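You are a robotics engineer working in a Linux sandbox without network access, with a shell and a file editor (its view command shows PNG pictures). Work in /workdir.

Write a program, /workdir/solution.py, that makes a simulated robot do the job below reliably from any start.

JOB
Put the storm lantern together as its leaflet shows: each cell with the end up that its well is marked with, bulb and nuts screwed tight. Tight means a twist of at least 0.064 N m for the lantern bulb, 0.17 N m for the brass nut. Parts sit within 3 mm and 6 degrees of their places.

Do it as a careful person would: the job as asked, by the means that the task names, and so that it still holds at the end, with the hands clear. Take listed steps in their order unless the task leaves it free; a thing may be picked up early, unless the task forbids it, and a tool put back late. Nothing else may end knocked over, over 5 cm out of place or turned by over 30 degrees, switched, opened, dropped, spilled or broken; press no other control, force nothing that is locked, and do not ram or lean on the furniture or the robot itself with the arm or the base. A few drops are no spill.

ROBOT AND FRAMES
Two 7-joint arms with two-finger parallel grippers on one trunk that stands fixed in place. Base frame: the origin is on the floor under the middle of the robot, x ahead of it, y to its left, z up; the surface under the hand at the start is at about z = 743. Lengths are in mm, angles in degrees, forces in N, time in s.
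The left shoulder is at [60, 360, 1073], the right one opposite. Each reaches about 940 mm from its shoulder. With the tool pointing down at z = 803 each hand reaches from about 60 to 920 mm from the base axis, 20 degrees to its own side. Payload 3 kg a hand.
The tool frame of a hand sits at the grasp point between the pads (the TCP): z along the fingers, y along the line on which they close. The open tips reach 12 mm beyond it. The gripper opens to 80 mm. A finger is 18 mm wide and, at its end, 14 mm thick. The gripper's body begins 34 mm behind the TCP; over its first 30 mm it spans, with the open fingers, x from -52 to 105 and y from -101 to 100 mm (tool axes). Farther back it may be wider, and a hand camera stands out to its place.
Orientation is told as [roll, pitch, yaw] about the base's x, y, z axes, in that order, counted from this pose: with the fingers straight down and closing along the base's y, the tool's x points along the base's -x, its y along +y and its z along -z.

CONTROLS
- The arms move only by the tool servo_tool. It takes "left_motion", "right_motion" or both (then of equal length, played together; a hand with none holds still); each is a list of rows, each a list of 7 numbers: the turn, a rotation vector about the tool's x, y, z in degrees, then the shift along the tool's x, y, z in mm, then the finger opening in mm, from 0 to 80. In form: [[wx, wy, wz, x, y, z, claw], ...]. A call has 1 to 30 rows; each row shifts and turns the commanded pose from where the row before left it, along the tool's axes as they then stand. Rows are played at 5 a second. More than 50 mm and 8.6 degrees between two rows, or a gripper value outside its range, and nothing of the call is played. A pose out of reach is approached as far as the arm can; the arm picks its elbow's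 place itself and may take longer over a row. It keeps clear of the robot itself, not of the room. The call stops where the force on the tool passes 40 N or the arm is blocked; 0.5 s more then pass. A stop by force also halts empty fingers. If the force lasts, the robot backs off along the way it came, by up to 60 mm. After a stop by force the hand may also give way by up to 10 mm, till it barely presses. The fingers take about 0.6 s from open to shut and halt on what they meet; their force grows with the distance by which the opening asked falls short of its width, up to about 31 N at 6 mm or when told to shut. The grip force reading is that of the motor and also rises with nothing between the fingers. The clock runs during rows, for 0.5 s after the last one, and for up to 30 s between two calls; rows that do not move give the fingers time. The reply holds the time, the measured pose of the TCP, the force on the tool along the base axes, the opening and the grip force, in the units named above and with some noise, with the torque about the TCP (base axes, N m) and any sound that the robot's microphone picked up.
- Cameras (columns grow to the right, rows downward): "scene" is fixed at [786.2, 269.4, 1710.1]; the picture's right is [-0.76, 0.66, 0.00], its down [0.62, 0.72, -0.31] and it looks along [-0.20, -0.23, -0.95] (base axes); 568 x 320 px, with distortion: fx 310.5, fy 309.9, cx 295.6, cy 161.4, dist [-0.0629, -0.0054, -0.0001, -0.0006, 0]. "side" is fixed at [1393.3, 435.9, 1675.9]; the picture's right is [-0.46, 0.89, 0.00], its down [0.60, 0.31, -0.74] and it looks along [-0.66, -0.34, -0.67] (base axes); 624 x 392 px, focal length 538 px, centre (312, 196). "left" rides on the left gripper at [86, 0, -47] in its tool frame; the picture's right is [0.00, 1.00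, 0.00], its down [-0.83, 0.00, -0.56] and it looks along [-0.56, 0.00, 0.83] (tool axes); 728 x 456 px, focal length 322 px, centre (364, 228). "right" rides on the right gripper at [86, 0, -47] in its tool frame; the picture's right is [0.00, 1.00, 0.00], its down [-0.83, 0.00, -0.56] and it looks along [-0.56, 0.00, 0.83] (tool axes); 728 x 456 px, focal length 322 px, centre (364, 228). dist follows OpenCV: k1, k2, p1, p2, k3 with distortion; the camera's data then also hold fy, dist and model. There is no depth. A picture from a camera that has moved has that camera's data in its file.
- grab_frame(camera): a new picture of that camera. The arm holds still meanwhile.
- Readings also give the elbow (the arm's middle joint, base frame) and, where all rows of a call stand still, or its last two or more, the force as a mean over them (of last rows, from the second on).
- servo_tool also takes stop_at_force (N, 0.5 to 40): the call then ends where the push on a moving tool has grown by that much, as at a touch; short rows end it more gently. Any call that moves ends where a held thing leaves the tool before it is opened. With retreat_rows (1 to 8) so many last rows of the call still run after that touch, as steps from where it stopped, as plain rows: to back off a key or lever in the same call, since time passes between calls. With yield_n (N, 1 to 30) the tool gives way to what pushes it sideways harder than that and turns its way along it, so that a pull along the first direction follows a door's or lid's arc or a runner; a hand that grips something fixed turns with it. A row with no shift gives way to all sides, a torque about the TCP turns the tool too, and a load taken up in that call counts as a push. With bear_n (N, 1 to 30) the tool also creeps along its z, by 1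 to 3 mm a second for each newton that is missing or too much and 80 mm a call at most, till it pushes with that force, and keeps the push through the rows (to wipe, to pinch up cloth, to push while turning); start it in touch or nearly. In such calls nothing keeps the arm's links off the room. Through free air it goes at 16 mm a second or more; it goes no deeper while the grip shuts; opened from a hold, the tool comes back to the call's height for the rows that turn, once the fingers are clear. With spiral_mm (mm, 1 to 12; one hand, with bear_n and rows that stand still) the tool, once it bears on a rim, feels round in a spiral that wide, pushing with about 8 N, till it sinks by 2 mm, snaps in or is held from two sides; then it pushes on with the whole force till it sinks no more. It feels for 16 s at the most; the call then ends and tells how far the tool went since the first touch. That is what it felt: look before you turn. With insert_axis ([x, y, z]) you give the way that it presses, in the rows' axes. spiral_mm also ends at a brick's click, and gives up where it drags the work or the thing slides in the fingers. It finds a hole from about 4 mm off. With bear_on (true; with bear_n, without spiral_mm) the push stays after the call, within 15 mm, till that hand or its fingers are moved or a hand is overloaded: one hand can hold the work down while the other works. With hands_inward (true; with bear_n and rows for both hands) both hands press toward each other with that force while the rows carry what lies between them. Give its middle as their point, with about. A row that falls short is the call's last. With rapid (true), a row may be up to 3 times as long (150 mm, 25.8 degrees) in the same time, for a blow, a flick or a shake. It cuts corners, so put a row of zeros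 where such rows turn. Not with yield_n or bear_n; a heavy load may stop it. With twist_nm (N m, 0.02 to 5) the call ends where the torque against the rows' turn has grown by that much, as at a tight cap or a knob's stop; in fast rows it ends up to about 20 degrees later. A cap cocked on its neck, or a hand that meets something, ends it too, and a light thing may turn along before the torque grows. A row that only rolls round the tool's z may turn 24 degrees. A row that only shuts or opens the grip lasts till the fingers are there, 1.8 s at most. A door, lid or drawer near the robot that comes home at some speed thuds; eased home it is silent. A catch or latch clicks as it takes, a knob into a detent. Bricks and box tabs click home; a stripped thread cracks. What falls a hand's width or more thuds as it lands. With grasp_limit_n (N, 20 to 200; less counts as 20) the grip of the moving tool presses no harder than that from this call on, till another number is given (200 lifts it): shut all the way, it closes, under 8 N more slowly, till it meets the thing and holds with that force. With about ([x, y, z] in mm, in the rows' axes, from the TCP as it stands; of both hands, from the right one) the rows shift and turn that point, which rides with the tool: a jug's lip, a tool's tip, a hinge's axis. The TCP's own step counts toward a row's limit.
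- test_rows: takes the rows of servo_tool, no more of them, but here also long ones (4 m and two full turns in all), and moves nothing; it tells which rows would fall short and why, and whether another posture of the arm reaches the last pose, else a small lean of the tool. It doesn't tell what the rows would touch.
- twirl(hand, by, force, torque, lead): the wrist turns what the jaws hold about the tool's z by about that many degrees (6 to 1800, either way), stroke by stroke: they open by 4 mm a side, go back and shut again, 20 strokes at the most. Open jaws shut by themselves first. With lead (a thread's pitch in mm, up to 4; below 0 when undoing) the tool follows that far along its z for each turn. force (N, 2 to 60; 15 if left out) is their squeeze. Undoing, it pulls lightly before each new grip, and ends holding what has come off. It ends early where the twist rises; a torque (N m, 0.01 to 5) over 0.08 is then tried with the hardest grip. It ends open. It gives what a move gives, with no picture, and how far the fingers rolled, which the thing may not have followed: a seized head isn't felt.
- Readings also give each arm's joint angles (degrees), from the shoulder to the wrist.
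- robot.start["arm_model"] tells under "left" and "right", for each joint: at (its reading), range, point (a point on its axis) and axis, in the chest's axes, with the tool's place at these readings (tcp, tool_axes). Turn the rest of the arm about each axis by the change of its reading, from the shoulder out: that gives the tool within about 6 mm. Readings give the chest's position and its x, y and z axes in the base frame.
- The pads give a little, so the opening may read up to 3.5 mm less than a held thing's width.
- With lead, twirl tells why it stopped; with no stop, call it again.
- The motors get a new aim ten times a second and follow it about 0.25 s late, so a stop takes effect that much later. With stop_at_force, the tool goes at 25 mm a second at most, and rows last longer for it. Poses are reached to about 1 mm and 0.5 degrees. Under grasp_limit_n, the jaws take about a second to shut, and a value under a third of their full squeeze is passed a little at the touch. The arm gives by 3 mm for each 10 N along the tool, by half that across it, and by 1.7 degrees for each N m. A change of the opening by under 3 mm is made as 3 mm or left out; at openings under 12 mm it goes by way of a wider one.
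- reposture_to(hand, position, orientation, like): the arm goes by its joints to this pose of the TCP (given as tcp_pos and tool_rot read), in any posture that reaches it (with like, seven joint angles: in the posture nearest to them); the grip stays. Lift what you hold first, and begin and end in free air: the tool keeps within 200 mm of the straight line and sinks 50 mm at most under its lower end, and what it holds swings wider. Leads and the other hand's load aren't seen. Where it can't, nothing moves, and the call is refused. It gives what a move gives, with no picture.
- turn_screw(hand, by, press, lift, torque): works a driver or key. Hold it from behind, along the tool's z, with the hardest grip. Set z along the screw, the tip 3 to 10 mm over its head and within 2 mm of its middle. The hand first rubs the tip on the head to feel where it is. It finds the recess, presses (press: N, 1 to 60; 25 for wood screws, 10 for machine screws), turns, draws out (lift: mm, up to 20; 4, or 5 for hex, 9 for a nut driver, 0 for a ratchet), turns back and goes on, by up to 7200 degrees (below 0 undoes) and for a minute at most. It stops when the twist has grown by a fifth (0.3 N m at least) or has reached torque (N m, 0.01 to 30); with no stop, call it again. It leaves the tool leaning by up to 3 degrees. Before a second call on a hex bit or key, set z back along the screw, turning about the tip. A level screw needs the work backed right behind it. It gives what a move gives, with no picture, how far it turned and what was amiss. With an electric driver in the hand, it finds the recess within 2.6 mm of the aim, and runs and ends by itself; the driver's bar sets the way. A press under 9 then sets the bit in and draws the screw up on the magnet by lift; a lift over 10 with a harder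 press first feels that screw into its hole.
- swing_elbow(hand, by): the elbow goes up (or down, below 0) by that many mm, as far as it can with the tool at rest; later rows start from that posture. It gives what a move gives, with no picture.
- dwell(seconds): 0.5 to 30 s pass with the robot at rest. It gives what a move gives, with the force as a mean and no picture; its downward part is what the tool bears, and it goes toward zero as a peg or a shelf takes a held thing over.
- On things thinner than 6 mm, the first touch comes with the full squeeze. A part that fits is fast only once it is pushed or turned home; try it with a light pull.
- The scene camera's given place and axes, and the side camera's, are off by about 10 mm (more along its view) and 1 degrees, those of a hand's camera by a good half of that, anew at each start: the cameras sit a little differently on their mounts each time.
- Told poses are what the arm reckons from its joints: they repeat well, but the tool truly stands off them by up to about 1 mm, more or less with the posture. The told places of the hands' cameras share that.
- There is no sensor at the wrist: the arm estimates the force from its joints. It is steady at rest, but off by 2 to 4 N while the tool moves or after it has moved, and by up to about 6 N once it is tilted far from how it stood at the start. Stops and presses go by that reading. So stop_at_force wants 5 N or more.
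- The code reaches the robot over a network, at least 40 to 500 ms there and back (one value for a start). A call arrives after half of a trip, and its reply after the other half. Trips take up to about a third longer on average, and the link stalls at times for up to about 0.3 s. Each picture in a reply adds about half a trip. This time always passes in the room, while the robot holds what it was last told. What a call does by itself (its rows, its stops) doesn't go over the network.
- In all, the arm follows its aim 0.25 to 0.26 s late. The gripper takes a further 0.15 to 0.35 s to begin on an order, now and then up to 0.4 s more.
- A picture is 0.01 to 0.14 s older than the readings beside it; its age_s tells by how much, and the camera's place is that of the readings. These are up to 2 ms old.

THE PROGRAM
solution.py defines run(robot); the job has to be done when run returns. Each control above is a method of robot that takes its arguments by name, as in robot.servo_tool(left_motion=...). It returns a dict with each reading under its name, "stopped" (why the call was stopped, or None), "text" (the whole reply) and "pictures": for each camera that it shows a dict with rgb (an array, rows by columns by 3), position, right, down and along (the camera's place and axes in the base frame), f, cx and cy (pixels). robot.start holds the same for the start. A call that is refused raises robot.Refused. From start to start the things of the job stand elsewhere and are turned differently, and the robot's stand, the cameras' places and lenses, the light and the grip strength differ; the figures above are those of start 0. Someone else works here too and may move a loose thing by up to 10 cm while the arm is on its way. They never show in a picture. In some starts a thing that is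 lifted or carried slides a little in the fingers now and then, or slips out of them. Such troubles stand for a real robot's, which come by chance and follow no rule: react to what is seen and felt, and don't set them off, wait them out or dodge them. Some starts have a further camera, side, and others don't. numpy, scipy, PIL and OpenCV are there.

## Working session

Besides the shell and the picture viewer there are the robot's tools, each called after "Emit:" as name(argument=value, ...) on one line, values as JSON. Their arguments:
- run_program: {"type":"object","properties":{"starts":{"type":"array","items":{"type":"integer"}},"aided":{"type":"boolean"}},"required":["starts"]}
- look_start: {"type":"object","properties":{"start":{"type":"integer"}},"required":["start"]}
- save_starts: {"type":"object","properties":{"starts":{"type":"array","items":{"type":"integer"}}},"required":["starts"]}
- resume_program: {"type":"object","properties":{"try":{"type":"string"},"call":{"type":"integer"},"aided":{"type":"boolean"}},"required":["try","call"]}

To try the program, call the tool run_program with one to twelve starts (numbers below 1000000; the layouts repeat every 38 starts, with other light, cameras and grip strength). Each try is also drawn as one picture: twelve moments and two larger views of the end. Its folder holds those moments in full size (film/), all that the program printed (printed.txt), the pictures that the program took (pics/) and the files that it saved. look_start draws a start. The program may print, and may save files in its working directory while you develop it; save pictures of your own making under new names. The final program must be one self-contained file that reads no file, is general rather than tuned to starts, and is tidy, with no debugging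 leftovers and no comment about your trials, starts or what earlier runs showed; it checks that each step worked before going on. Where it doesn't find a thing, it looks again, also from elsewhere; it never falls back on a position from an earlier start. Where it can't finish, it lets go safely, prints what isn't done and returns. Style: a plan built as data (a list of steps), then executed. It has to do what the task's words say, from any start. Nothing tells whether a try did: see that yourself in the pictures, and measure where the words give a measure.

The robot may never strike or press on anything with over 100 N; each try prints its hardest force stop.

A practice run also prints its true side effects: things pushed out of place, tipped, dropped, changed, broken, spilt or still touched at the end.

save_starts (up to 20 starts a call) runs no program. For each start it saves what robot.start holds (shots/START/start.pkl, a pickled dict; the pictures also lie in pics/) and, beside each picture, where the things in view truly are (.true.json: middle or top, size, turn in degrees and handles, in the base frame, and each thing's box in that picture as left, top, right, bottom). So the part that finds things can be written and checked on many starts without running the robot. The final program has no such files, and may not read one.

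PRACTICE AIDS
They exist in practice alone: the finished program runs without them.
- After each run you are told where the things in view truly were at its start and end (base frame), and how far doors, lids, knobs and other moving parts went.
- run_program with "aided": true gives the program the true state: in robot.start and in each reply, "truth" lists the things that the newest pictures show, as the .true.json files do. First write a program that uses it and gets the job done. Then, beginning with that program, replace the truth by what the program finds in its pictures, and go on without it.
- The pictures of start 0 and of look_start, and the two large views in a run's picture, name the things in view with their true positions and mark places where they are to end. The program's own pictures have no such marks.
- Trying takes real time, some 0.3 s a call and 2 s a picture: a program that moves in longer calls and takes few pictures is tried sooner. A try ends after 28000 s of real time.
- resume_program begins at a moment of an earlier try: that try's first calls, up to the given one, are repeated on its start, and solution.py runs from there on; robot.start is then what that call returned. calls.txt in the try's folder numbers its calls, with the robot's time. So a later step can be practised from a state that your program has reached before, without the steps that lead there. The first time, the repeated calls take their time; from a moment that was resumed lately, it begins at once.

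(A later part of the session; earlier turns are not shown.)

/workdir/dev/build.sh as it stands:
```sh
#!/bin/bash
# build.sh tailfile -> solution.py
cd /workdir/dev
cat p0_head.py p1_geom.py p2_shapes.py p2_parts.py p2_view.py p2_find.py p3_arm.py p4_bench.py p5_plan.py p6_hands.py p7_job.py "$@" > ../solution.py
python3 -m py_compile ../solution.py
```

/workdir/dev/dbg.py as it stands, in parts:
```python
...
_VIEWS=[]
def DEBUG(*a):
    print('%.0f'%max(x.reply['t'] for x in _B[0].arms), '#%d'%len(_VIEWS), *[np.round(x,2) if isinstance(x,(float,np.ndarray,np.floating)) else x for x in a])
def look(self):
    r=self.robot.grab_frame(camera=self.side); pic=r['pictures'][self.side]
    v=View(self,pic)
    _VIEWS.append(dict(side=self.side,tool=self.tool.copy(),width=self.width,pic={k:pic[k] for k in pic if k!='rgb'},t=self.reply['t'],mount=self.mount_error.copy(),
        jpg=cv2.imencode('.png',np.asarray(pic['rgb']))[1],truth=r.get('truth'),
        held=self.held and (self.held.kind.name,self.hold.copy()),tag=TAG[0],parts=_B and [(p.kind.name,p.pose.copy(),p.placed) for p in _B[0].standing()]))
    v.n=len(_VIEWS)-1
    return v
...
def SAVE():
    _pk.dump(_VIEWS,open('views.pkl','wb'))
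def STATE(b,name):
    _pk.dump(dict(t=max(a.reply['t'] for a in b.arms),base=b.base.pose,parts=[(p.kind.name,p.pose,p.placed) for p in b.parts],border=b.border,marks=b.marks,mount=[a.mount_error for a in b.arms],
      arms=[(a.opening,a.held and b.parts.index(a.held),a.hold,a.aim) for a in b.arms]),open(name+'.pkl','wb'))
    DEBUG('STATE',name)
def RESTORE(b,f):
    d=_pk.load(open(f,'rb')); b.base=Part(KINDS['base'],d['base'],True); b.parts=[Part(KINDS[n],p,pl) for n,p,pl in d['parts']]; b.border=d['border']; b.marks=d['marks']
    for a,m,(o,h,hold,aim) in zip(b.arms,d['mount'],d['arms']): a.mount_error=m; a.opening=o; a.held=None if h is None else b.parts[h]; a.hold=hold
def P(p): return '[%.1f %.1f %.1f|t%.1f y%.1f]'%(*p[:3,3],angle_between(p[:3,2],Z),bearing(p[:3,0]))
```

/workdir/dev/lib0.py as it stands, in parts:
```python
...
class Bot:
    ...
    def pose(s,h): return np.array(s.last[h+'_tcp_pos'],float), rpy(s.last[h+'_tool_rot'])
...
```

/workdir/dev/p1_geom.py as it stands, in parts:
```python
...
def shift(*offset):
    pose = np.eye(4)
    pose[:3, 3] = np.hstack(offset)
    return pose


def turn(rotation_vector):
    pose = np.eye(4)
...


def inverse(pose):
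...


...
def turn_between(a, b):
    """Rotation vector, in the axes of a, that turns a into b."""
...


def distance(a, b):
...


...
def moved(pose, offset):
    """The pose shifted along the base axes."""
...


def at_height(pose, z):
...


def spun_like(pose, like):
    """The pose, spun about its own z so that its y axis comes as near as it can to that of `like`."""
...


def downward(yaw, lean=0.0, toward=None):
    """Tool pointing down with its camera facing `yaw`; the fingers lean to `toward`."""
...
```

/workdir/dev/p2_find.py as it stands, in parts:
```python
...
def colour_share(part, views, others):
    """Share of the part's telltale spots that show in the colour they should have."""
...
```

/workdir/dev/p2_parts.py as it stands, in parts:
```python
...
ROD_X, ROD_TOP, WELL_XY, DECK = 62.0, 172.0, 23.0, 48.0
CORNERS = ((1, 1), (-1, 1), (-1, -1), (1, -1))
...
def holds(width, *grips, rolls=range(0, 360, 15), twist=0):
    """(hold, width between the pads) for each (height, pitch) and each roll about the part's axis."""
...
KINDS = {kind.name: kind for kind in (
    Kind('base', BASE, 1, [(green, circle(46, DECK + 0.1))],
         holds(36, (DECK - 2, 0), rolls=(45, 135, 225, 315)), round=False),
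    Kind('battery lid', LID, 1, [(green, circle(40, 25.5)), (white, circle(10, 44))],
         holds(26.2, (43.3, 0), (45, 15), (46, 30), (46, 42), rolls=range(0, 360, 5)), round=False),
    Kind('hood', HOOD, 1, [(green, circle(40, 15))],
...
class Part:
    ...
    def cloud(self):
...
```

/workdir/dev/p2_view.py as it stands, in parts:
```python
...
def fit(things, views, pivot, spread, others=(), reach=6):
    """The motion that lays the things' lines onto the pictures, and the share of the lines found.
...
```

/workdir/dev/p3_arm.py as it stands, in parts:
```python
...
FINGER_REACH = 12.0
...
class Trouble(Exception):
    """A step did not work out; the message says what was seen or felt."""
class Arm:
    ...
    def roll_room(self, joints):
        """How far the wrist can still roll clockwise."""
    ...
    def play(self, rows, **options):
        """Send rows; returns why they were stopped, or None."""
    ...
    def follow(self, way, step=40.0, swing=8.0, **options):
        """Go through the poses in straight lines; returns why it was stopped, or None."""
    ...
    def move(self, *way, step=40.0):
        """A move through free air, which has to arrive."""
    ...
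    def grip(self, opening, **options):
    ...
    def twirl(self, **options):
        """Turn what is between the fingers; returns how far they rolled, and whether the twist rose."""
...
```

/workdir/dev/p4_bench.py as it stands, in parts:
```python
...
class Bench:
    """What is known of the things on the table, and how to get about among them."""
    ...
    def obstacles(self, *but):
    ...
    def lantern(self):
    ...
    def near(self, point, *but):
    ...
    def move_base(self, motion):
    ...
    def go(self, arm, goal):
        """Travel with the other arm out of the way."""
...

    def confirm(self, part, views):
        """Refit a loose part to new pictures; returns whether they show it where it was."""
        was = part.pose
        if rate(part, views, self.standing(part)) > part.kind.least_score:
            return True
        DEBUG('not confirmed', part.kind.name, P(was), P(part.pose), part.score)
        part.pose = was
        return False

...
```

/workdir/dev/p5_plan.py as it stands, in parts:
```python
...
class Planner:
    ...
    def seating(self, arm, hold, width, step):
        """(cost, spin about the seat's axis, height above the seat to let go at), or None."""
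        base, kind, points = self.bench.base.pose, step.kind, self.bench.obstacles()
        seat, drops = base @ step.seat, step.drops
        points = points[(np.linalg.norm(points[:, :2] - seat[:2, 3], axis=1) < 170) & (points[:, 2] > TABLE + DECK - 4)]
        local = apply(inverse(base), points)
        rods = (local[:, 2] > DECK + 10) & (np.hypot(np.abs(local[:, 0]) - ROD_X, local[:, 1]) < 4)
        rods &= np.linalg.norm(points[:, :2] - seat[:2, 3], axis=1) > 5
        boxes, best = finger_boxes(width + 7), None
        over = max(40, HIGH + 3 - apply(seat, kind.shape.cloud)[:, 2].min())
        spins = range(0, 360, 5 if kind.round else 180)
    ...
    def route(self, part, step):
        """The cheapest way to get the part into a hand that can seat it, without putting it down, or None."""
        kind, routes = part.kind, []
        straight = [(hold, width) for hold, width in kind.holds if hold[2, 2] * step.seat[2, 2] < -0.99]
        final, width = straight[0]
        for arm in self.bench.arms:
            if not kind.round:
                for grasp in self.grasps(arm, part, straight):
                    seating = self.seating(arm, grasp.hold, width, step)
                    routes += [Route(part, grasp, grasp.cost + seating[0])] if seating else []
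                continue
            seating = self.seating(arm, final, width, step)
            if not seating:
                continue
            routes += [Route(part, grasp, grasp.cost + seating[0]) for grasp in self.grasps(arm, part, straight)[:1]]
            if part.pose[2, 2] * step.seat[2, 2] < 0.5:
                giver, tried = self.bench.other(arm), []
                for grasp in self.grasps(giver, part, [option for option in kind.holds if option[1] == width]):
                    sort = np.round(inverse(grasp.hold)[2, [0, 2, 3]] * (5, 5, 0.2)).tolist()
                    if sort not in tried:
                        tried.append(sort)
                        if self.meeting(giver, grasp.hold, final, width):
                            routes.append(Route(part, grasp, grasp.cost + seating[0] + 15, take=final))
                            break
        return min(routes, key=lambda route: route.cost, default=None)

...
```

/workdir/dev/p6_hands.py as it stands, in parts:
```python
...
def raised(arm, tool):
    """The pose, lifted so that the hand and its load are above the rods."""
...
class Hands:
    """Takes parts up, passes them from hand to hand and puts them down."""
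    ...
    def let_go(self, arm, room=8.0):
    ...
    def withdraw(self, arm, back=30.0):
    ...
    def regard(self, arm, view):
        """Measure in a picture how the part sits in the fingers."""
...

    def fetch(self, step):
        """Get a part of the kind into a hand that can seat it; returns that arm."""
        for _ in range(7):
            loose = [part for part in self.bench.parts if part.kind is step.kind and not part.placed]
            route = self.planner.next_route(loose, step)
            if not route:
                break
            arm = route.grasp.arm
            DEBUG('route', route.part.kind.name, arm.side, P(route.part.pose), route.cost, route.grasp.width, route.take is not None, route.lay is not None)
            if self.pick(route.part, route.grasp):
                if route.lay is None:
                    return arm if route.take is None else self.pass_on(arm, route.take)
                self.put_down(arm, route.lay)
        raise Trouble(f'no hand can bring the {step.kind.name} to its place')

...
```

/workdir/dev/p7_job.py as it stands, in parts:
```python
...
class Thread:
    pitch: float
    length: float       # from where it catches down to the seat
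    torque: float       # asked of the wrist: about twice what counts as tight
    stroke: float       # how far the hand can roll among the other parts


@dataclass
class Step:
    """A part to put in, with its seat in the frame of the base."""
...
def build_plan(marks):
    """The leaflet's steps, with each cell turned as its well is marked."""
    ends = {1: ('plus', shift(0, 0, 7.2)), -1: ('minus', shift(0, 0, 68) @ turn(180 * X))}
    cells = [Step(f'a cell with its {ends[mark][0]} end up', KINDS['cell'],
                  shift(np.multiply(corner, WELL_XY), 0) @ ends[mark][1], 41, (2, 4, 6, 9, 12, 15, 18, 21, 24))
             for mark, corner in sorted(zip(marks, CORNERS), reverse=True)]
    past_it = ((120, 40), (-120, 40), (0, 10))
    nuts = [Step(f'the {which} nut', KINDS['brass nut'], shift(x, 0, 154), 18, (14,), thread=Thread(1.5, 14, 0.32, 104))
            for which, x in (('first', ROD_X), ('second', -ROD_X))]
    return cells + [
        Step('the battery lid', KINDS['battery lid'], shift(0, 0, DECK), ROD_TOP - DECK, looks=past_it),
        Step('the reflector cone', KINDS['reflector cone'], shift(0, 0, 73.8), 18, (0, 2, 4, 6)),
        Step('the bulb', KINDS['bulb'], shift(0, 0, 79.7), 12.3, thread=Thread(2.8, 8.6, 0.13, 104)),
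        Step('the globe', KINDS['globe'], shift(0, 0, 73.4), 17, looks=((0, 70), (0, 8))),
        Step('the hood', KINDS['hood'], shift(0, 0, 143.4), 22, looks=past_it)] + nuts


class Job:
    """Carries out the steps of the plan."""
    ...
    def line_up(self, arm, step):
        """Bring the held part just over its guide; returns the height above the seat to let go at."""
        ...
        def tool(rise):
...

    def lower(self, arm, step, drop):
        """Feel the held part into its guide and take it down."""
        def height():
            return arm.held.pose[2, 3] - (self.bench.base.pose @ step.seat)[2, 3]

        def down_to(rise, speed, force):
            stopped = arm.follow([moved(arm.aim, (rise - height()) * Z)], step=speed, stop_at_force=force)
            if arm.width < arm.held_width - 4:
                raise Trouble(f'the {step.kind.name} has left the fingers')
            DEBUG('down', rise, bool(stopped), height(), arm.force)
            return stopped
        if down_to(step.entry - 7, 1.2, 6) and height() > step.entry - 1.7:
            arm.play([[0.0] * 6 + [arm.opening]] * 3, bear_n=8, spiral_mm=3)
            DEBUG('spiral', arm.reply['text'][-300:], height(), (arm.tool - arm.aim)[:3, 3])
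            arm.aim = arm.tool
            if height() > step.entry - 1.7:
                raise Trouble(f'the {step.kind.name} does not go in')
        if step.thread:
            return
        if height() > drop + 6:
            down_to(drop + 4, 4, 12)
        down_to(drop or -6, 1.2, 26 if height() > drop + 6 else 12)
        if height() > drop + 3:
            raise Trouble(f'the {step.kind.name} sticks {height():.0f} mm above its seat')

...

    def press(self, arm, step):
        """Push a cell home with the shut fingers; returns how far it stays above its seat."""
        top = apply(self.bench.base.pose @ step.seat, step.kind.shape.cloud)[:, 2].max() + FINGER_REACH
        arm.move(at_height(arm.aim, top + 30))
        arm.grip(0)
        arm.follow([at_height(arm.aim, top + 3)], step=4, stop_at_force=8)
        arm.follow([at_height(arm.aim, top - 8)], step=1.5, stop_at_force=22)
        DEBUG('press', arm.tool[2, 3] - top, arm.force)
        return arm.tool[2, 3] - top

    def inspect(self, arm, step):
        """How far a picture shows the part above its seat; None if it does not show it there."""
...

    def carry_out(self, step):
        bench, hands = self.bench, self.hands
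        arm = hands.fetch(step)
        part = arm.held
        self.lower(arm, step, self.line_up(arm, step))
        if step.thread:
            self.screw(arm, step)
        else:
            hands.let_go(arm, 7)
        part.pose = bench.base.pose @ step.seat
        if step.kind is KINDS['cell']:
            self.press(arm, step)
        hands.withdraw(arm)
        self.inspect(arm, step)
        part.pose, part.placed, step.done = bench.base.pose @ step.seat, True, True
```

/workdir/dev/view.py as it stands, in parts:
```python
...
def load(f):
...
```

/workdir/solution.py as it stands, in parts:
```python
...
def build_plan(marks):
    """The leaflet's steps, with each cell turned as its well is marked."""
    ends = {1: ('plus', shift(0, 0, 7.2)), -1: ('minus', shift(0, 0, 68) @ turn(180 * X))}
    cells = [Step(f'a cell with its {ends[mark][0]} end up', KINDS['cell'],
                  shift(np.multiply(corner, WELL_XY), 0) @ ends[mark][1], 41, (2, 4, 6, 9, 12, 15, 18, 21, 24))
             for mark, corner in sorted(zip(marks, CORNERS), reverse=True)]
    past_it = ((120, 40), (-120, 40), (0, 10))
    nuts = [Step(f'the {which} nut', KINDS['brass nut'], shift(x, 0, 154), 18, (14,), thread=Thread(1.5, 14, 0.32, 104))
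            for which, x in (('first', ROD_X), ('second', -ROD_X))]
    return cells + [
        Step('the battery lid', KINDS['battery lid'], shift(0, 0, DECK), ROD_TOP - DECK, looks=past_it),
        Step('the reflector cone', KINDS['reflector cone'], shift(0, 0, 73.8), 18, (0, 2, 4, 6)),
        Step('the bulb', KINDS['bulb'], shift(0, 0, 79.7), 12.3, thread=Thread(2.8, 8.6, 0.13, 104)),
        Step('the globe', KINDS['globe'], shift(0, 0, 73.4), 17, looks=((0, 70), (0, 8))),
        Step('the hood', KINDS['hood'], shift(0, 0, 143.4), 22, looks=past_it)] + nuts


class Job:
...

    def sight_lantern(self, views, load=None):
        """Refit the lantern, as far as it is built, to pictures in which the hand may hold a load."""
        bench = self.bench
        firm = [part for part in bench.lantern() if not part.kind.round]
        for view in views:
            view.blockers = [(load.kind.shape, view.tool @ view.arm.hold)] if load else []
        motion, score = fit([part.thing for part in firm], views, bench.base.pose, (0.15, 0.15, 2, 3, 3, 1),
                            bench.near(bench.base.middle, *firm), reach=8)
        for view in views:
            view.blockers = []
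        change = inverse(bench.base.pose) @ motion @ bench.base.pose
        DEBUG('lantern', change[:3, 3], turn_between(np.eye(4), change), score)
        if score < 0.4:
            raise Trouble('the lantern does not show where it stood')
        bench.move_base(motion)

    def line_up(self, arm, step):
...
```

View /workdir/runs/003_start0/pics/002_right.png

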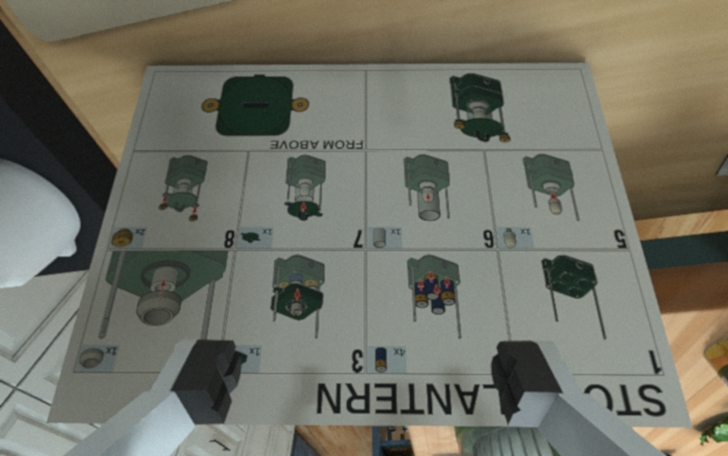

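```bash
cd /workdir/dev; cp -r /workdir/dev /tmp/dev_bak1; python3 - <<'E'
import re
s=open('p7_job.py').read()
s=s.replace("""    stroke: float       # how far the hand can roll among the other parts
""","""    stroke: float       # how far the hand can roll among the other parts
    grip: float         # height of the TCP above the part's underside while it is turned
""")
s=s.replace("""    nuts = [Step(f'the {which} nut', KINDS['brass nut'], shift(x, 0, 154), 18, (14,), thread=Thread(1.5, 14, 0.32, 104))
""","""    nuts = [Step(f'the {which} nut', KINDS['brass nut'], shift(x, 0, 154), 18, (7,), thread=Thread(1, 7, 0.32, 128, 21))
""")
s=s.replace("Thread(2.8, 8.6, 0.13, 104)","Thread(2.8, 8.6, 0.13, 104, 48)")
a=s.index("    def lower(self"); b=s.index("    def press(self")
s=s[:a]+'''    def height(self, arm, step):
        """Of the held part above its seat."""
        if arm.width < arm.held_width - 4:
            raise Trouble(f'the {step.kind.name} has left the fingers')
        return arm.held.pose[2, 3] - (self.bench.base.pose @ step.seat)[2, 3]

    def down_to(self, arm, step, rise, speed, force):
        """Feel the held part down to a height above its seat; returns the height that it gets to."""
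        stopped = arm.follow([moved(arm.aim, (rise - self.height(arm, step)) * Z)], step=speed, stop_at_force=force)
        DEBUG('down', rise, stopped and stopped[:60], self.height(arm, step), arm.force)
        return self.height(arm, step)

    def enter(self, arm, step):
        """Feel the held part into its guide."""
        if self.down_to(arm, step, step.entry - 7, 1.2, 6) > step.entry - 1.5:
            arm.play([[0.0] * 6 + [arm.opening]] * 3, bear_n=8, spiral_mm=3)
            DEBUG('spiral', arm.reply['text'][-300:], self.height(arm, step), (arm.tool - arm.aim)[:3, 3])
            arm.aim = arm.tool
            if self.height(arm, step) > step.entry - 1.5:
                raise Trouble(f'the {step.kind.name} does not go in')

    def lower(self, arm, step, drop):
        """Take the held part down its guide and let it go."""
        if self.height(arm, step) > drop + 6:
            self.down_to(arm, step, drop + 4, 4, 12)
        height = self.down_to(arm, step, drop or -6, 1.2, 26 if self.height(arm, step) > drop + 6 else 12)
        if height > drop + 3:
            raise Trouble(f'the {step.kind.name} sticks {height:.0f} mm above its seat')
        self.hands.let_go(arm, 7)

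    def run_on(self, arm, step):
        """Bear lightly on the held part, turn it till it has slid down to its thread, and let it go."""
        seat = self.bench.base.pose @ step.seat
        for _ in range(3):
            arm.follow([seat @ turn(-angle * Z) @ inverse(seat) @ arm.aim for angle in range(5, 40, 5)], bear_n=5)
            height = self.height(arm, step)
            DEBUG('run on', height, arm.force, arm.reply['stopped'])
            if height < step.thread.length + 1.5:
                break
        if height > step.thread.length + 6:
            raise Trouble(f'the {step.kind.name} does not get down to its thread')
        self.hands.let_go(arm, 10)

    def screw(self, arm, step):
        """Screw the part down, stroke by stroke, until the twist has twice risen to the torque."""
        thread, seat = step.thread, self.bench.base.pose @ step.seat
        start = seat @ downward(180 + thread.stroke / 2)
        start = start if start[:3, 0] @ arm.tool[:3, 0] > 0 else start @ turn(180 * Z)
        self.run_on(arm, step)
        turns, stops, needed = 0.0, 0, thread.length / thread.pitch
        while stops < 2:
            if turns > needed + 2.5:
                raise Trouble(f'the {step.kind.name} does not come tight')
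            arm.move(moved(start, (max(0, needed - turns) * thread.pitch + thread.grip) * Z))
            by = np.clip(arm.roll_room(arm.joints) - 25, 20, thread.stroke)
            rolled, tight = arm.twirl(by=float(by), lead=thread.pitch, torque=thread.torque)
            turns, stops = turns + rolled / 360, stops + 1 if tight and (rolled < 15 or not stops) else int(tight)
            DEBUG('twirl', by, rolled, tight, turns, (inverse(seat) @ arm.tool)[:3, 3], arm.force, arm.joints[6])
        if turns < 0.7 * needed:
            raise Trouble(f'the {step.kind.name} jams after {turns:.1f} turns')

'''+s[b:]
a=s.index("    def carry_out(self")
s=s[:a]+'''    def carry_out(self, step):
        bench, hands = self.bench, self.hands
        arm = hands.fetch(step)
        part = arm.held
        drop = self.line_up(arm, step)
        self.enter(arm, step)
        if step.thread:
            self.screw(arm, step)
        else:
            self.lower(arm, step, drop)
        part.pose = bench.base.pose @ step.seat
        if step.kind is KINDS['cell']:
            self.press(arm, step)
        hands.withdraw(arm)
        self.inspect(arm, step)
        part.pose, part.placed, step.done = bench.base.pose @ step.seat, True, True
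'''
open('p7_job.py','w').write(s)
E
cat > t3.py <<'E'
def run(robot):
    b=Bench(robot); _B.append(b)
    try:
        RESTORE(b,'/workdir/runs/018_start0/n0.pkl'); job=Job(b); h=job.hands
        a=b.arms[1]; a.aim=a.tool; p=a.held; p.pose=a.tool@a.hold; a.held_width=a.width
        B=b.base.pose; plan=build_plan(b.marks); step=plan[9]
        def tr(s):
            a.look(); print(s,P(inverse(B)@a.tool),a.joints[6],a.force,a.torque,a.width,[(t['yaw'],t['centre'][2],t['tilt']) for t in _VIEWS[-1]['truth'] or [] if t['name'] in('lantern base','brass nut','lantern hood') and t['centre'][2]>800])
        tr('start')
        job.screw(a,step); tr('screwed'); print(a.reply['text'][:400])
        STATE(b,'n1')
        a.grip(0); tr('gripped')
        for k in range(8):
            a.play([[0,0,.5,0,0,0,0]]*2+[[0.]*7]*3); a.aim=a.tool; tr('roll')
            if abs(a.torque[2])>0.55: break
        a.grip(40); tr('open')
        p.pose=B@step.seat; h.withdraw(a); job.inspect(a,step); p.placed=True
        job.carry_out(plan[10]); tr('end')
    except Exception: print(_tb.format_exc()[-700:])
    finally: SAVE()
E
./build.sh dbg.py t3.py
```

```text
(no output)
```

Emit:
resume_program(try="018_start0", call=399, aided=true)

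```text
start 0: the program ran to its end; ended at 1113 s after 74 calls; force stops 0; side effects: ln hood is still touched; picture: runs/020_start0/film.png
truly, at the start (base frame, mm): lantern base middle [562.0, -34.0, 829.0], turned -73.0 degrees; lantern cell middle [792.0, 155.0, 774.0], turned 101.0 degrees; lantern cell middle [731.0, 157.0, 774.0], turned 51.0 degrees; lantern cell middle [765.0, 93.0, 774.0], turned -156.0 degrees; lantern cell middle [745.0, -35.0, 774.0], turned 150.0 degrees; battery lid middle [733.0, -149.0, 765.0], turned -17.0 degrees; reflector cone middle [631.0, 104.0, 751.0], turned -74.0 degrees; lantern globe middle [339.0, 145.0, 781.0], turned 129.0 degrees; lantern hood middle [355.0, -87.0, 770.0], turned 63.0 degrees; lantern bulb middle [442.0, 67.0, 758.0], turned 10.0 degrees; brass nut middle [423.0, 129.0, 751.0], turned 75.0 degrees; brass nut middle [352.0, 65.0, 751.0], turned -94.0 degrees; storm lantern leaflet middle [525.0, -369.0, 873.0], turned 170.0 degrees; spinner crank middle [700.0, -564.0, 1028.0], turned to 0.0 degrees (shut 0.0, open 360.0)
truly, at the end (base frame, mm): lantern base middle [562.0, -33.0, 829.0], turned -73.0 degrees; battery lid middle [562.0, -33.0, 813.0], turned 107.0 degrees; reflector cone middle [562.0, -33.0, 825.0], turned 68.0 degrees; lantern globe middle [562.0, -34.0, 855.0], turned -70.0 degrees; lantern hood middle [562.0, -30.0, 918.0], turned 107.0 degrees; lantern bulb middle [562.0, -33.0, 850.0], turned -21.0 degrees; brass nut middle [423.0, 129.0, 751.0], turned 75.0 degrees; brass nut middle [544.0, 27.0, 902.0], turned 105.0 degrees; storm lantern leaflet middle [525.0, -369.0, 873.0], turned 170.0 degrees; large tier middle [907.0, 97.0, 756.0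], turned 180.0 degrees; largest tier middle [915.0, -123.0, 756.0], turned 180.0 degrees
truly, parts that move: spinner crank turns from 0 (shut) to 360 (open) degrees: 0 at the start, 0 to 0 on the way, 0 at the end
0, 922.0, 1)]
758 #1 run on 12.65 [-3.4  2.   1.6] None
760 #1 run on 5.65 [-3.3  4.1  0.7] None
774 #1 twirl 128.0 128.0 False 0.36 [ 0.29  0.7  27.05] [ 0.2 -0.1  0.4] 6.1
786 #1 twirl 128.0 128.0 False 0.71 [ 0.25  0.92 26.55] [-0.6  0.7  1. ] 4.9
799 #1 twirl 128.0 128.0 False 1.07 [ 0.35  0.89 26.55] [-1.3  1.2  1.4] 3.3
812 #1 twirl 128.0 128.0 False 1.42 [ 0.18  1.04 26.25] [-0.3  0.4  0.8] 3.1
825 #1 twirl 128.0 128.0 False 1.78 [-0.35  1.72 26.34] [-1.   0.7  0.8] 2.5
837 #1 twirl 128.0 128.0 False 2.13 [-0.24  1.37 25.84] [0.  2.  0.9] 2.3
851 #1 twirl 128.0 128.0 False 2.49 [ 0.13  1.58 26.04] [-1.   0.6  0.8] 2.5
863 #1 twirl 128.0 128.0 False 2.84 [-0.09  1.54 25.44] [-0.3  1.   0.8] 2.1
876 #1 twirl 128.0 128.0 False 3.2 [ 0.05  1.29 25.84] [-0.6 -0.4  0. ] 1.8
888 #1 twirl 128.0 128.0 False 3.56 [ 0.03  1.91 24.24] [-0.4 -0.1 -0.7] 1.7
900 #1 twirl 128.0 128.0 False 3.91 [-0.26  1.99 23.74] [ 0.  -0.3  0.9] 1.9
912 #1 twirl 128.0 128.0 False 4.27 [1.000e-02 1.500e+00 2.424e+01] [-0.6 -0.1  0.3] 1.6
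925 #1 twirl 128.0 128.0 False 4.62 [ 0.08  1.37 23.94] [0.  0.  0.7] 1.7
938 #1 twirl 128.0 128.0 False 4.98 [-0.13  1.74 22.64] [0.6 0.7 0.4] 1.8
950 #1 twirl 128.0 128.0 False 5.33 [ 0.1   1.46 22.64] [-0.1  0.6  1.1] 1.5
963 #1 twirl 128.0 128.0 False 5.69 [ 0.58  1.32 22.54] [0.  0.3 1. ] 2.1
976 #1 twirl 128.0 128.0 False 6.04 [ 0.28  0.99 21.85] [-0.3  0.5  1. ] 1.7
989 #1 twirl 128.0 128.0 False 6.4 [ 0.3   1.4  21.54] [0.4 1.  0.7] 1.8
1001 #1 twirl 128.0 128.0 False 6.76 [ 0.15  1.96 21.44] [-1.1  0.2  1.8] 1.3
1014 #1 twirl 128.0 128.0 False 7.11 [ 0.61  1.41 21.54] [-0.1  2.8  2.3] 1.5
1028 #1 twirl 128.0 128.0 False 7.47 [ 0.58  1.31 21.34] [0.8 1.  4. ] 1.4
1040 #1 twirl 128.0 128.0 False 7.82 [ 0.82  1.77 21.44] [-0.7  1.9  1.7] 1.1
1054 #1 twirl 128.0 128.0 False 8.18 [ 1.25  2.16 21.44] [-2.3  1.9  2.9] 1.5
1068 #1 twirl 128.0 128.0 False 8.53 [ 1.8   1.89 21.34] [-1.8  3.3  3.5] 1.5
1083 #1 twirl 128.0 128.0 False 8.89 [ 1.59  1.54 21.14] [-2.2  2.2  2.4] 1.7
1098 #1 twirl 128.0 128.0 False 9.24 [ 1.04  1.81 21.74] [-2.   2.7  2.3] 1.1
1113 #1 twirl 128.0 128.0 False 9.6 [ 1.02  1.4  21.94] [-1.3 -1.   2.7] 1.3
Traceback (most recent call last):
  File "solution.py", line 1633, in run
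    job.screw(a,step); tr('screwed'); print(a.reply['text'][:400])
    ~~~~~~~~~^^^^^^^^
  File "solution.py", line 1550, in screw
    raise Trouble(f'the {step.kind.name} does not come tight')
<run_path>.Trouble: the brass nut does not come tight
```

```bash
cd /workdir; ls runs/020_start0 runs/020_start0/film; head -3 runs/020_start0/printed.txt; tail -80 runs/020_start0/calls.txt | head -50
```

```text
runs/020_start0:
calls.txt
film
film.png
pics
printed.txt
solution.py
views.pkl

runs/020_start0/film:
00_754s.png
01_799s.png
02_799s.png
03_841s.png
04_888s.png
05_938s.png
06_938s.png
07_989s.png
08_1044s.png
09_1102s.png
10_1102s.png
11_1113s.png
start [62.2 0.1 188.6|t178.8 y-128.2] -94.6 [-1.3  1.2  2.8] [ 0.06  0.24 -0.06] 23.8 [(-73.0, 829.0, 0), (107.0, 914.0, 0), (20.0, 922.0, 1)]
758 #1 run on 12.65 [-3.4  2.   1.6] None
760 #1 run on 5.65 [-3.3  4.1  0.7] None
394 749.0 s grab_frame
395 750.3 s servo_tool
396 750.5 s grab_frame
397 751.9 s servo_tool
398 754.2 s servo_tool
399 755.4 s dwell
400 755.5 s grab_frame
401 757.9 s servo_tool
402 760.2 s servo_tool
403 761.4 s servo_tool
404 764.5 s servo_tool
405 765.5 s servo_tool
406 773.7 s twirl
407 777.8 s servo_tool
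408 785.9 s twirl
409 790.2 s servo_tool
410 798.6 s twirl
411 802.9 s servo_tool
412 803.9 s servo_tool
413 812.4 s twirl
414 816.6 s servo_tool
415 824.8 s twirl
416 828.9 s servo_tool
417 837.3 s twirl
418 841.4 s servo_tool
419 842.4 s servo_tool
420 850.6 s twirl
421 854.8 s servo_tool
422 863.3 s twirl
423 867.4 s servo_tool
424 875.5 s twirl
425 879.6 s servo_tool
426 887.7 s twirl
427 891.8 s servo_tool
428 900.0 s twirl
429 904.3 s servo_tool
430 912.5 s twirl
431 916.5 s servo_tool
432 924.7 s twirl
433 928.7 s servo_tool
434 929.8 s servo_tool
435 938.0 s twirl
436 942.3 s servo_tool
437 950.5 s twirl
438 954.7 s servo_tool
439 962.9 s twirl
440 967.1 s servo_tool
441 968.2 s servo_tool
442 976.3 s twirl
443 980.6 s servo_tool
```

View /workdir/runs/020_start0/film.png

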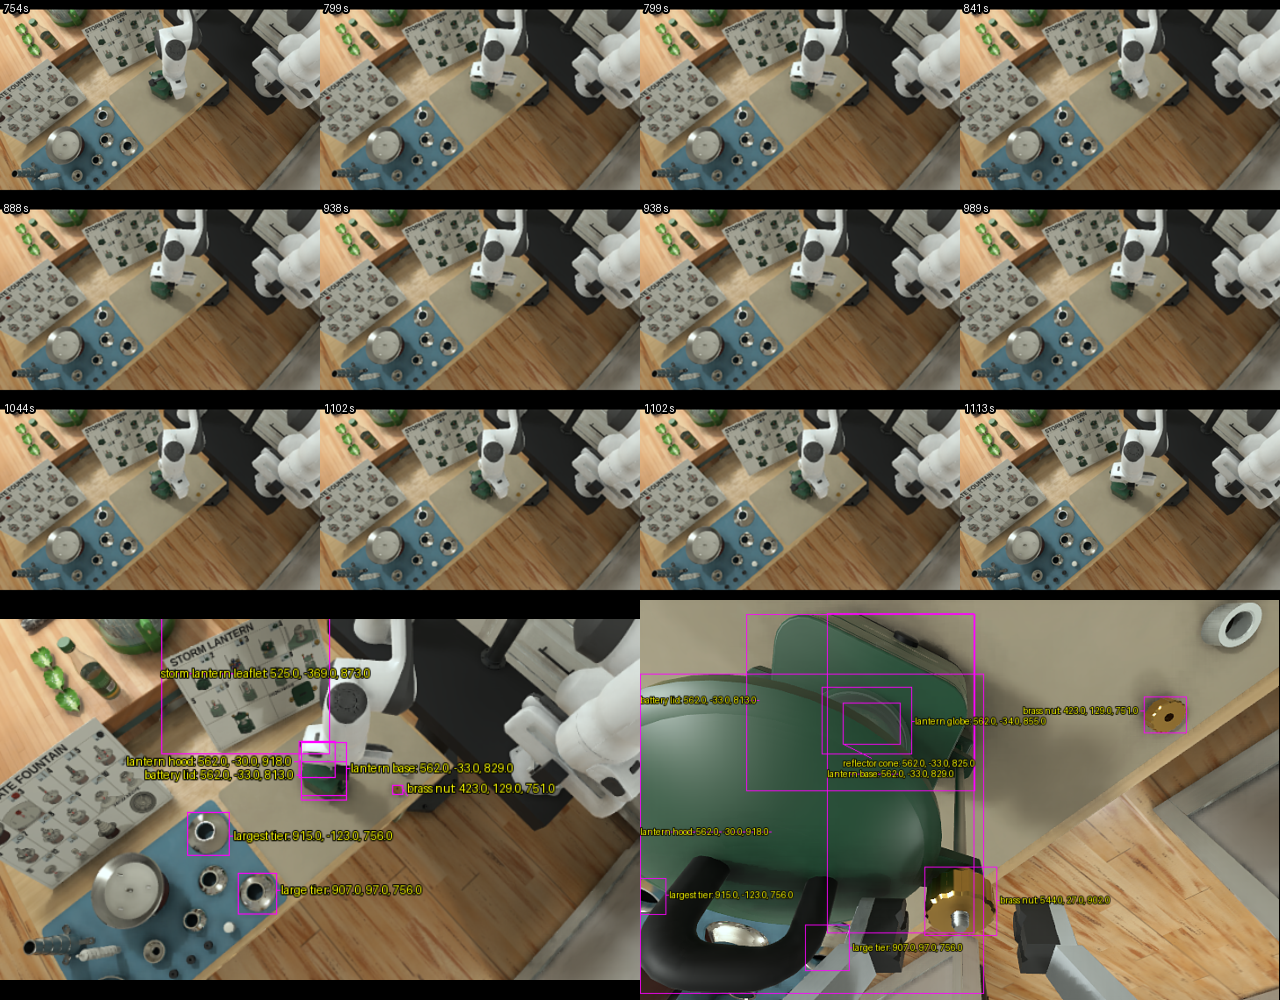

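```bash
cd /workdir/dev; cat > p7_job.py <<'E'


# ---------------------------------------------------------------- the job

class Job:
    """The actions that the plan's steps are made of."""

    def __init__(self, bench):
        self.bench, self.hands = bench, Hands(bench)

    def seat(self, place):
        return self.bench.base.pose @ place.seat

    def height(self, arm, place):
        """Of the held part above its seat."""
        if arm.width < arm.held_width - 4:
            raise Trouble(f'the {place.kind.name} has left the fingers')
        return arm.held.pose[2, 3] - self.seat(place)[2, 3]

    # -- getting there

    def approach(self, arm, place, hold, spin):
        """Come over the place from above, looking again and again at the lantern and at what the hand holds."""
        bench, views = self.bench, []

        def tool(aside, rise):
            pose = moved(self.seat(place) @ turn(spin * Z), (place.entry + rise) * Z)
            return pose @ inverse(arm.hold if arm.held else hold) @ shift(0, aside, 0)
        bench.go(arm, raised(arm, tool(*place.looks[0])))
        bench.sight_lantern([arm.look()], arm.held)
        for look in place.looks:
            arm.move(tool(*look))
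            views.append(arm.look())
            if arm.held:
                self.hands.regard(arm, views[-1])
            bench.sight_lantern(views, arm.held)
        arm.move(tool(0, 3))

    def reach(self, place):
        """The arm whose open fingers are round the part in its place; one is brought there if none is."""
        hold, width = place.straight_holds()[0]
        for arm in self.bench.arms:
            if distance(arm.tool, self.seat(place) @ inverse(hold)) < 30:
                return arm
        options = [(self.hands.planner.seating(arm, hold, width, place), arm) for arm in self.bench.arms]
        seating, arm = min(options, key=lambda option: option[0] or (np.inf,))
        if not seating:
            raise Trouble(f'no hand can get at the {place.kind.name}')
        _, spin, drop = seating
        arm.opening = width + 9
        self.approach(arm, place, hold, spin)
        if arm.follow([moved(arm.aim, (drop - place.entry - 3) * Z)], step=4, stop_at_force=8):
            raise Trouble(f'the fingers met something on their way to the {place.kind.name}')
        return arm

    def down_to(self, arm, place, rise, speed, force):
        """Feel the held part down to a height above its seat; returns the height that it gets to."""
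        stopped = arm.follow([moved(arm.aim, (rise - self.height(arm, place)) * Z)], step=speed, stop_at_force=force)
        DEBUG('down', rise, stopped and stopped[:30], self.height(arm, place), arm.force)
        return self.height(arm, place)

    def enter(self, place):
        """Fetch a part and feel it into its guide; returns the arm and the height to let go at."""
        arm = self.hands.fetch(place)
        seating = self.hands.planner.seating(arm, arm.hold, arm.width, place)
        if not seating:
            raise Trouble(f'the {place.kind.name} cannot be put in as it is held')
        _, spin, drop = seating
        self.approach(arm, place, arm.hold, spin)
        if self.down_to(arm, place, place.entry - 7, 1.2, 6) > place.entry - 1.5:
            arm.play([[0.0] * 6 + [arm.opening]] * 3, bear_n=8, spiral_mm=3)
            DEBUG('spiral', arm.reply['text'][-300:], self.height(arm, place), (arm.tool - arm.aim)[:3, 3])
            arm.aim = arm.tool
            if self.height(arm, place) > place.entry - 1.5:
                raise Trouble(f'the {place.kind.name} does not go in')
        return arm, drop

    def leave_in(self, arm, place):
        place.part = arm.held
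        self.hands.let_go(arm, 8)
        place.part.pose, place.part.placed = self.seat(place), True

    # -- checking

    def rise_in_picture(self, view, place):
        """How far the picture shows the part above its seat; None if it does not show it there."""
        bench, seat, fits = self.bench, self.seat(place), []
        others = [part.thing for part in bench.lantern() if part is not place.part]
        for rise in (0, 4, 8):
            pose = moved(seat, rise * Z)
            motion, score = fit([(place.kind.shape, pose)], [view], shift(pose[:3, 3]), (1, 1, 0.5, 0.3, 0.3, 3), others, 8)
            fits.append((score, (motion @ pose - seat)[2, 3]))
        score, rise = max(fits)
        DEBUG('inspect', place.kind.name, score, rise, colour_share(Part(place.kind, seat), [view], others))
        return rise if score > place.kind.least_score else None

    def inspect(self, arm, place):
        """Take the hand off and see that the part is in its seat, if need be from a second side."""
        self.hands.withdraw(arm)
        for aside in (0, 70, -140):
            if aside:
                arm.move(arm.aim @ shift(0, aside, 0))
            view = arm.look()
            self.bench.sight_lantern([view])
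            rise = self.rise_in_picture(view, place)
            if rise is not None and rise < 4:
                return
        raise Trouble(f'the {place.kind.name} does not show in its seat')

    # -- actions

    def put_in(self, place):
        arm, drop = self.enter(place)
        if self.height(arm, place) > drop + 6:
            self.down_to(arm, place, drop + 4, 4, 12)
        height = self.down_to(arm, place, drop or -6, 1.2, 26 if self.height(arm, place) > drop + 6 else 12)
        if height > drop + 3:
            raise Trouble(f'the {place.kind.name} sticks {height:.0f} mm above its seat')
        self.leave_in(arm, place)
        if place.kind is not KINDS['cell']:
            self.inspect(arm, place)

    def press_home(self, place):
        """Push a cell down with the shut fingers, which tells its height as well."""
        arm = self.reach(place)
        top = place.part.cloud[:, 2].max() + FINGER_REACH
        arm.move(at_height(arm.aim, top + 30))
        arm.grip(0)
        arm.follow([at_height(arm.aim, top + 3)], step=4, stop_at_force=8)
        arm.follow([at_height(arm.aim, top - 8)], step=1.5, stop_at_force=22)
        rise = arm.tool[2, 3] - top
        DEBUG('press', rise, arm.force)
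        if not -5 < rise < 3:
            raise Trouble(f'the cell is felt {rise:.0f} mm above its seat')
        self.inspect(arm, place)

    def start_thread(self, place):
        """Set a part on its thread: bear lightly on it and turn till it has slid down to where that begins."""
        arm, _ = self.enter(place)
        seat = self.seat(place)
        for _ in range(3):
            arm.follow([seat @ turn(-angle * Z) @ inverse(seat) @ arm.aim for angle in range(5, 40, 5)], bear_n=5)
            height = self.height(arm, place)
            DEBUG('run on', height, arm.force, arm.reply['stopped'])
            if height < place.thread.length + 1.5:
                break
        if height > place.thread.length + 6:
            raise Trouble(f'the {place.kind.name} does not get down to its thread')
        self.leave_in(arm, place)

    def stroke(self, arm, place, most):
        """Turn the part on by one stroke; returns how far the fingers rolled, and whether the twist rose."""
        thread, seat = place.thread, self.seat(place)
        across = seat @ downward(180 if seat[:3, 0] @ arm.tool[:3, 0] > 0 else 0)
        rise = max(0, thread.length - place.turns * thread.pitch)
        arm.move(moved(across @ turn(-thread.stroke / 2 * Z), (rise + thread.grip) * Z))
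        by = max(20.0, min(most, thread.stroke, arm.roll_room(arm.joints) - 25))
        rolled, tight = arm.twirl(by=float(by), lead=thread.pitch, torque=thread.torque)
        place.turns += rolled / 360
        DEBUG('twirl', by, rolled, tight, place.turns, (inverse(seat) @ arm.tool)[:3, 3], arm.force, arm.joints[6], TRUE(arm, place))
        return rolled, tight

    def run_down(self, place):
        """Screw a nut down till it all but touches: tightened alone, it would tip the hood."""
        arm, goal = self.reach(place), place.thread.turns - 0.8
        while place.turns < goal - 0.03:
            if self.stroke(arm, place, 360 * (goal - place.turns))[1]:
                raise Trouble(f'the {place.kind.name} jams after {place.turns:.1f} turns')
        self.inspect(arm, place)

    def tighten(self, place):
        """Screw the part down until the twist has risen to the torque and a further try hardly turns it."""
        arm, was_tight = self.reach(place), False
        while place.turns < place.thread.turns + 2:
            rolled, tight = self.stroke(arm, place, 360)
            if tight and was_tight and rolled < 15:
                if place.turns < place.thread.turns - 2:
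                    raise Trouble(f'the {place.kind.name} jams after {place.turns:.1f} turns')
                return self.inspect(arm, place)
            was_tight = tight
        raise Trouble(f'the {place.kind.name} does not come tight')


# ---------------------------------------------------------------- the plan

@dataclass
class Thread:
    pitch: float
    length: float       # from where it catches down to the seat
    torque: float       # asked of the wrist: about twice what counts as tight
    stroke: float       # how far the hand can roll among the other parts
    grip: float         # height of the TCP above the part's underside while it is turned

    @property
    def turns(self):
        return self.length / self.pitch


@dataclass
class Place:
    """Where a part belongs, in the frame of the base, and how it gets there."""
    kind: Kind
    seat: np.ndarray
    entry: float                            # height above the seat at which the part meets its guide
    drops: tuple = (0,)                     # heights above the seat at which it may be let go
    looks: tuple = ((0, 45), (0, 8))        # where to aim from: aside along the tool's y, and above the entry
    thread: Thread = None
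    part: Part = None                       # what has been put there
    turns: float = 0.0                      # how far that has been screwed

    def straight_holds(self):
        """The holds with which an upright hand seats the part."""
        return [(hold, width) for hold, width in self.kind.holds if hold[2, 2] * self.seat[2, 2] < -0.99]


@dataclass
class Step:
    title: str
    action: callable
    place: Place
    done: bool = False


def build_plan(marks):
    """The leaflet's steps, with each cell turned as its well is marked."""
    ends = {1: ('plus', shift(0, 0, 7.2)), -1: ('minus', shift(0, 0, 68) @ turn(180 * X))}
    past_it = ((120, 40), (-120, 40), (0, 10))
    lid = Place(KINDS['battery lid'], shift(0, 0, DECK), ROD_TOP - DECK, looks=past_it)
    cone = Place(KINDS['reflector cone'], shift(0, 0, 73.8), 18, (0, 2, 4, 6))
    bulb = Place(KINDS['bulb'], shift(0, 0, 79.7), 12.3, thread=Thread(2.8, 8.6, 0.13, 104, 48))
    globe = Place(KINDS['globe'], shift(0, 0, 73.4), 17, looks=((0, 70), (0, 8)))
    hood = Place(KINDS['hood'], shift(0, 0, 143.4), 22, looks=past_it)
    first, second = (Place(KINDS['brass nut'], shift(x, 0, 154.5), 17.5, (6,), thread=Thread(1, 6.4, 0.3, 128, 21))
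                     for x in (ROD_X, -ROD_X))
    plan = []
    for mark, corner in sorted(zip(marks, CORNERS), reverse=True):
        end, seat = ends[mark]
        well = Place(KINDS['cell'], shift(np.multiply(corner, WELL_XY), 0) @ seat, 41, (2, 4, 6, 9, 12, 15, 18, 21, 24))
        plan += [Step(f'put in a cell with its {end} end up', Job.put_in, well),
                 Step('press that cell home', Job.press_home, well)]
    return plan + [
        Step('put on the battery lid', Job.put_in, lid),
        Step('put on the reflector cone', Job.put_in, cone),
        Step('set the bulb in its socket', Job.start_thread, bulb),
        Step('screw the bulb tight', Job.tighten, bulb),
        Step('put on the globe', Job.put_in, globe),
        Step('put on the hood', Job.put_in, hood),
        Step('set the first nut on its rod', Job.start_thread, first),
        Step('run the first nut down', Job.run_down, first),
        Step('set the second nut on its rod', Job.start_thread, second),
        Step('screw the second nut tight', Job.tighten, second),
        Step('screw the first nut tight', Job.tighten, first)]
E
python3 - <<'E'
import re
s=open('p5_plan.py').read()
s=s.replace("        straight = [(hold, width) for hold, width in kind.holds if hold[2, 2] * step.seat[2, 2] < -0.99]\n","        straight = place.straight_holds()\n")
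s=s.replace("step.kind, self.bench.obstacles()","step.kind, self.bench.obstacles(place.part)")
s=re.sub(r'\bstep\b','place',s)
open('p5_plan.py','w').write(s)
s=open('p6_hands.py').read()
s=s.replace("def fetch(self, step)","def fetch(self, place)").replace("step.kind","place.kind").replace("(loose, step)","(loose, place)")
open('p6_hands.py','w').write(s)
s=open('p4_bench.py').read()
s=s.replace('''    def confirm(self, part, views):''','''    def sight_lantern(self, views, load=None):
        """Refit the lantern, as far as it is built, to pictures in which the hand may hold a load."""
        firm = [part for part in self.lantern() if not part.kind.round]
        for view in views:
            view.blockers = [(load.kind.shape, view.tool @ view.arm.hold)] if load else []
        motion, score = fit([part.thing for part in firm], views, self.base.pose, (0.15, 0.15, 2, 3, 3, 1),
                            self.near(self.base.middle, *firm), reach=8)
        for view in views:
            view.blockers = []
        change = inverse(self.base.pose) @ motion @ self.base.pose
        DEBUG('lantern', change[:3, 3], turn_between(np.eye(4), change), score)
        if score < 0.35:
            raise Trouble('the lantern does not show where it stood')
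        self.move_base(motion)

    def confirm(self, part, views):''')
open('p4_bench.py','w').write(s)
s=open('dbg.py').read()
s+='''
def TRUE(arm,place):
    if not _DEEP[0] or place.turns<place.thread.turns-1.7: return ''
    arm.look(); return [(t['name'][-4:],t['yaw'],t['centre'][2],t['tilt']) for t in _VIEWS[-1]['truth'] or [] if t['name'] in('brass nut','lantern hood') and t['centre'][2]>800]
_DEEP=[0]
'''
open('dbg.py','w').write(s)
E
cat > t3.py <<'E'
def run(robot):
    b=Bench(robot); _B.append(b); _DEEP[0]=1
    try:
        RESTORE(b,'/workdir/runs/018_start0/n0.pkl'); job=Job(b); h=job.hands
        a=b.arms[1]; a.aim=a.tool; p=a.held; p.pose=a.tool@a.hold; a.held_width=a.width
        plan=build_plan(b.marks)[-5:]
        def tr(a,s):
            a.look(); print(s,P(inverse(b.base.pose)@a.tool),a.joints[6],a.force,a.torque,a.width,[(t['yaw'],t['centre'][2],t['tilt']) for t in _VIEWS[-1]['truth'] or [] if t['name'] in('lantern base','brass nut','lantern hood') and t['centre'][2]>800])
        job.enter=lambda place:(a,0)
        for step in plan:
            print(step.title); step.action(job,step.place)
            job.__dict__.pop('enter',None)
        for step in plan[-2:]:
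            a=job.reach(step.place); a.move(moved(job.seat(step.place)@spun_like(downward(0),inverse(job.seat(step.place))@a.tool),21*Z))
            a.grip(0); tr(a,'gripped')
            for k in range(8):
                a.play([[0,0,.4,0,0,0,0]]*2+[[0.]*7]*3); a.aim=a.tool; tr(a,'roll')
                if abs(a.torque[2])>0.55: break
            a.grip(36); tr(a,'open'); h.withdraw(a)
    except Exception: print(_tb.format_exc()[-700:])
    finally: SAVE()
E
./build.sh dbg.py t3.py; python3 -c "
exec(open('L.py').read())
print(P(downward(180+52)), P(downward(180)@turn(-52*Z)), downward(180)[:3,0])"
```

```text
[0.0 0.0 0.0|t180.0 y52.0] [0.0 0.0 0.0|t180.0 y52.0] [ 1. -0. -0.]
```

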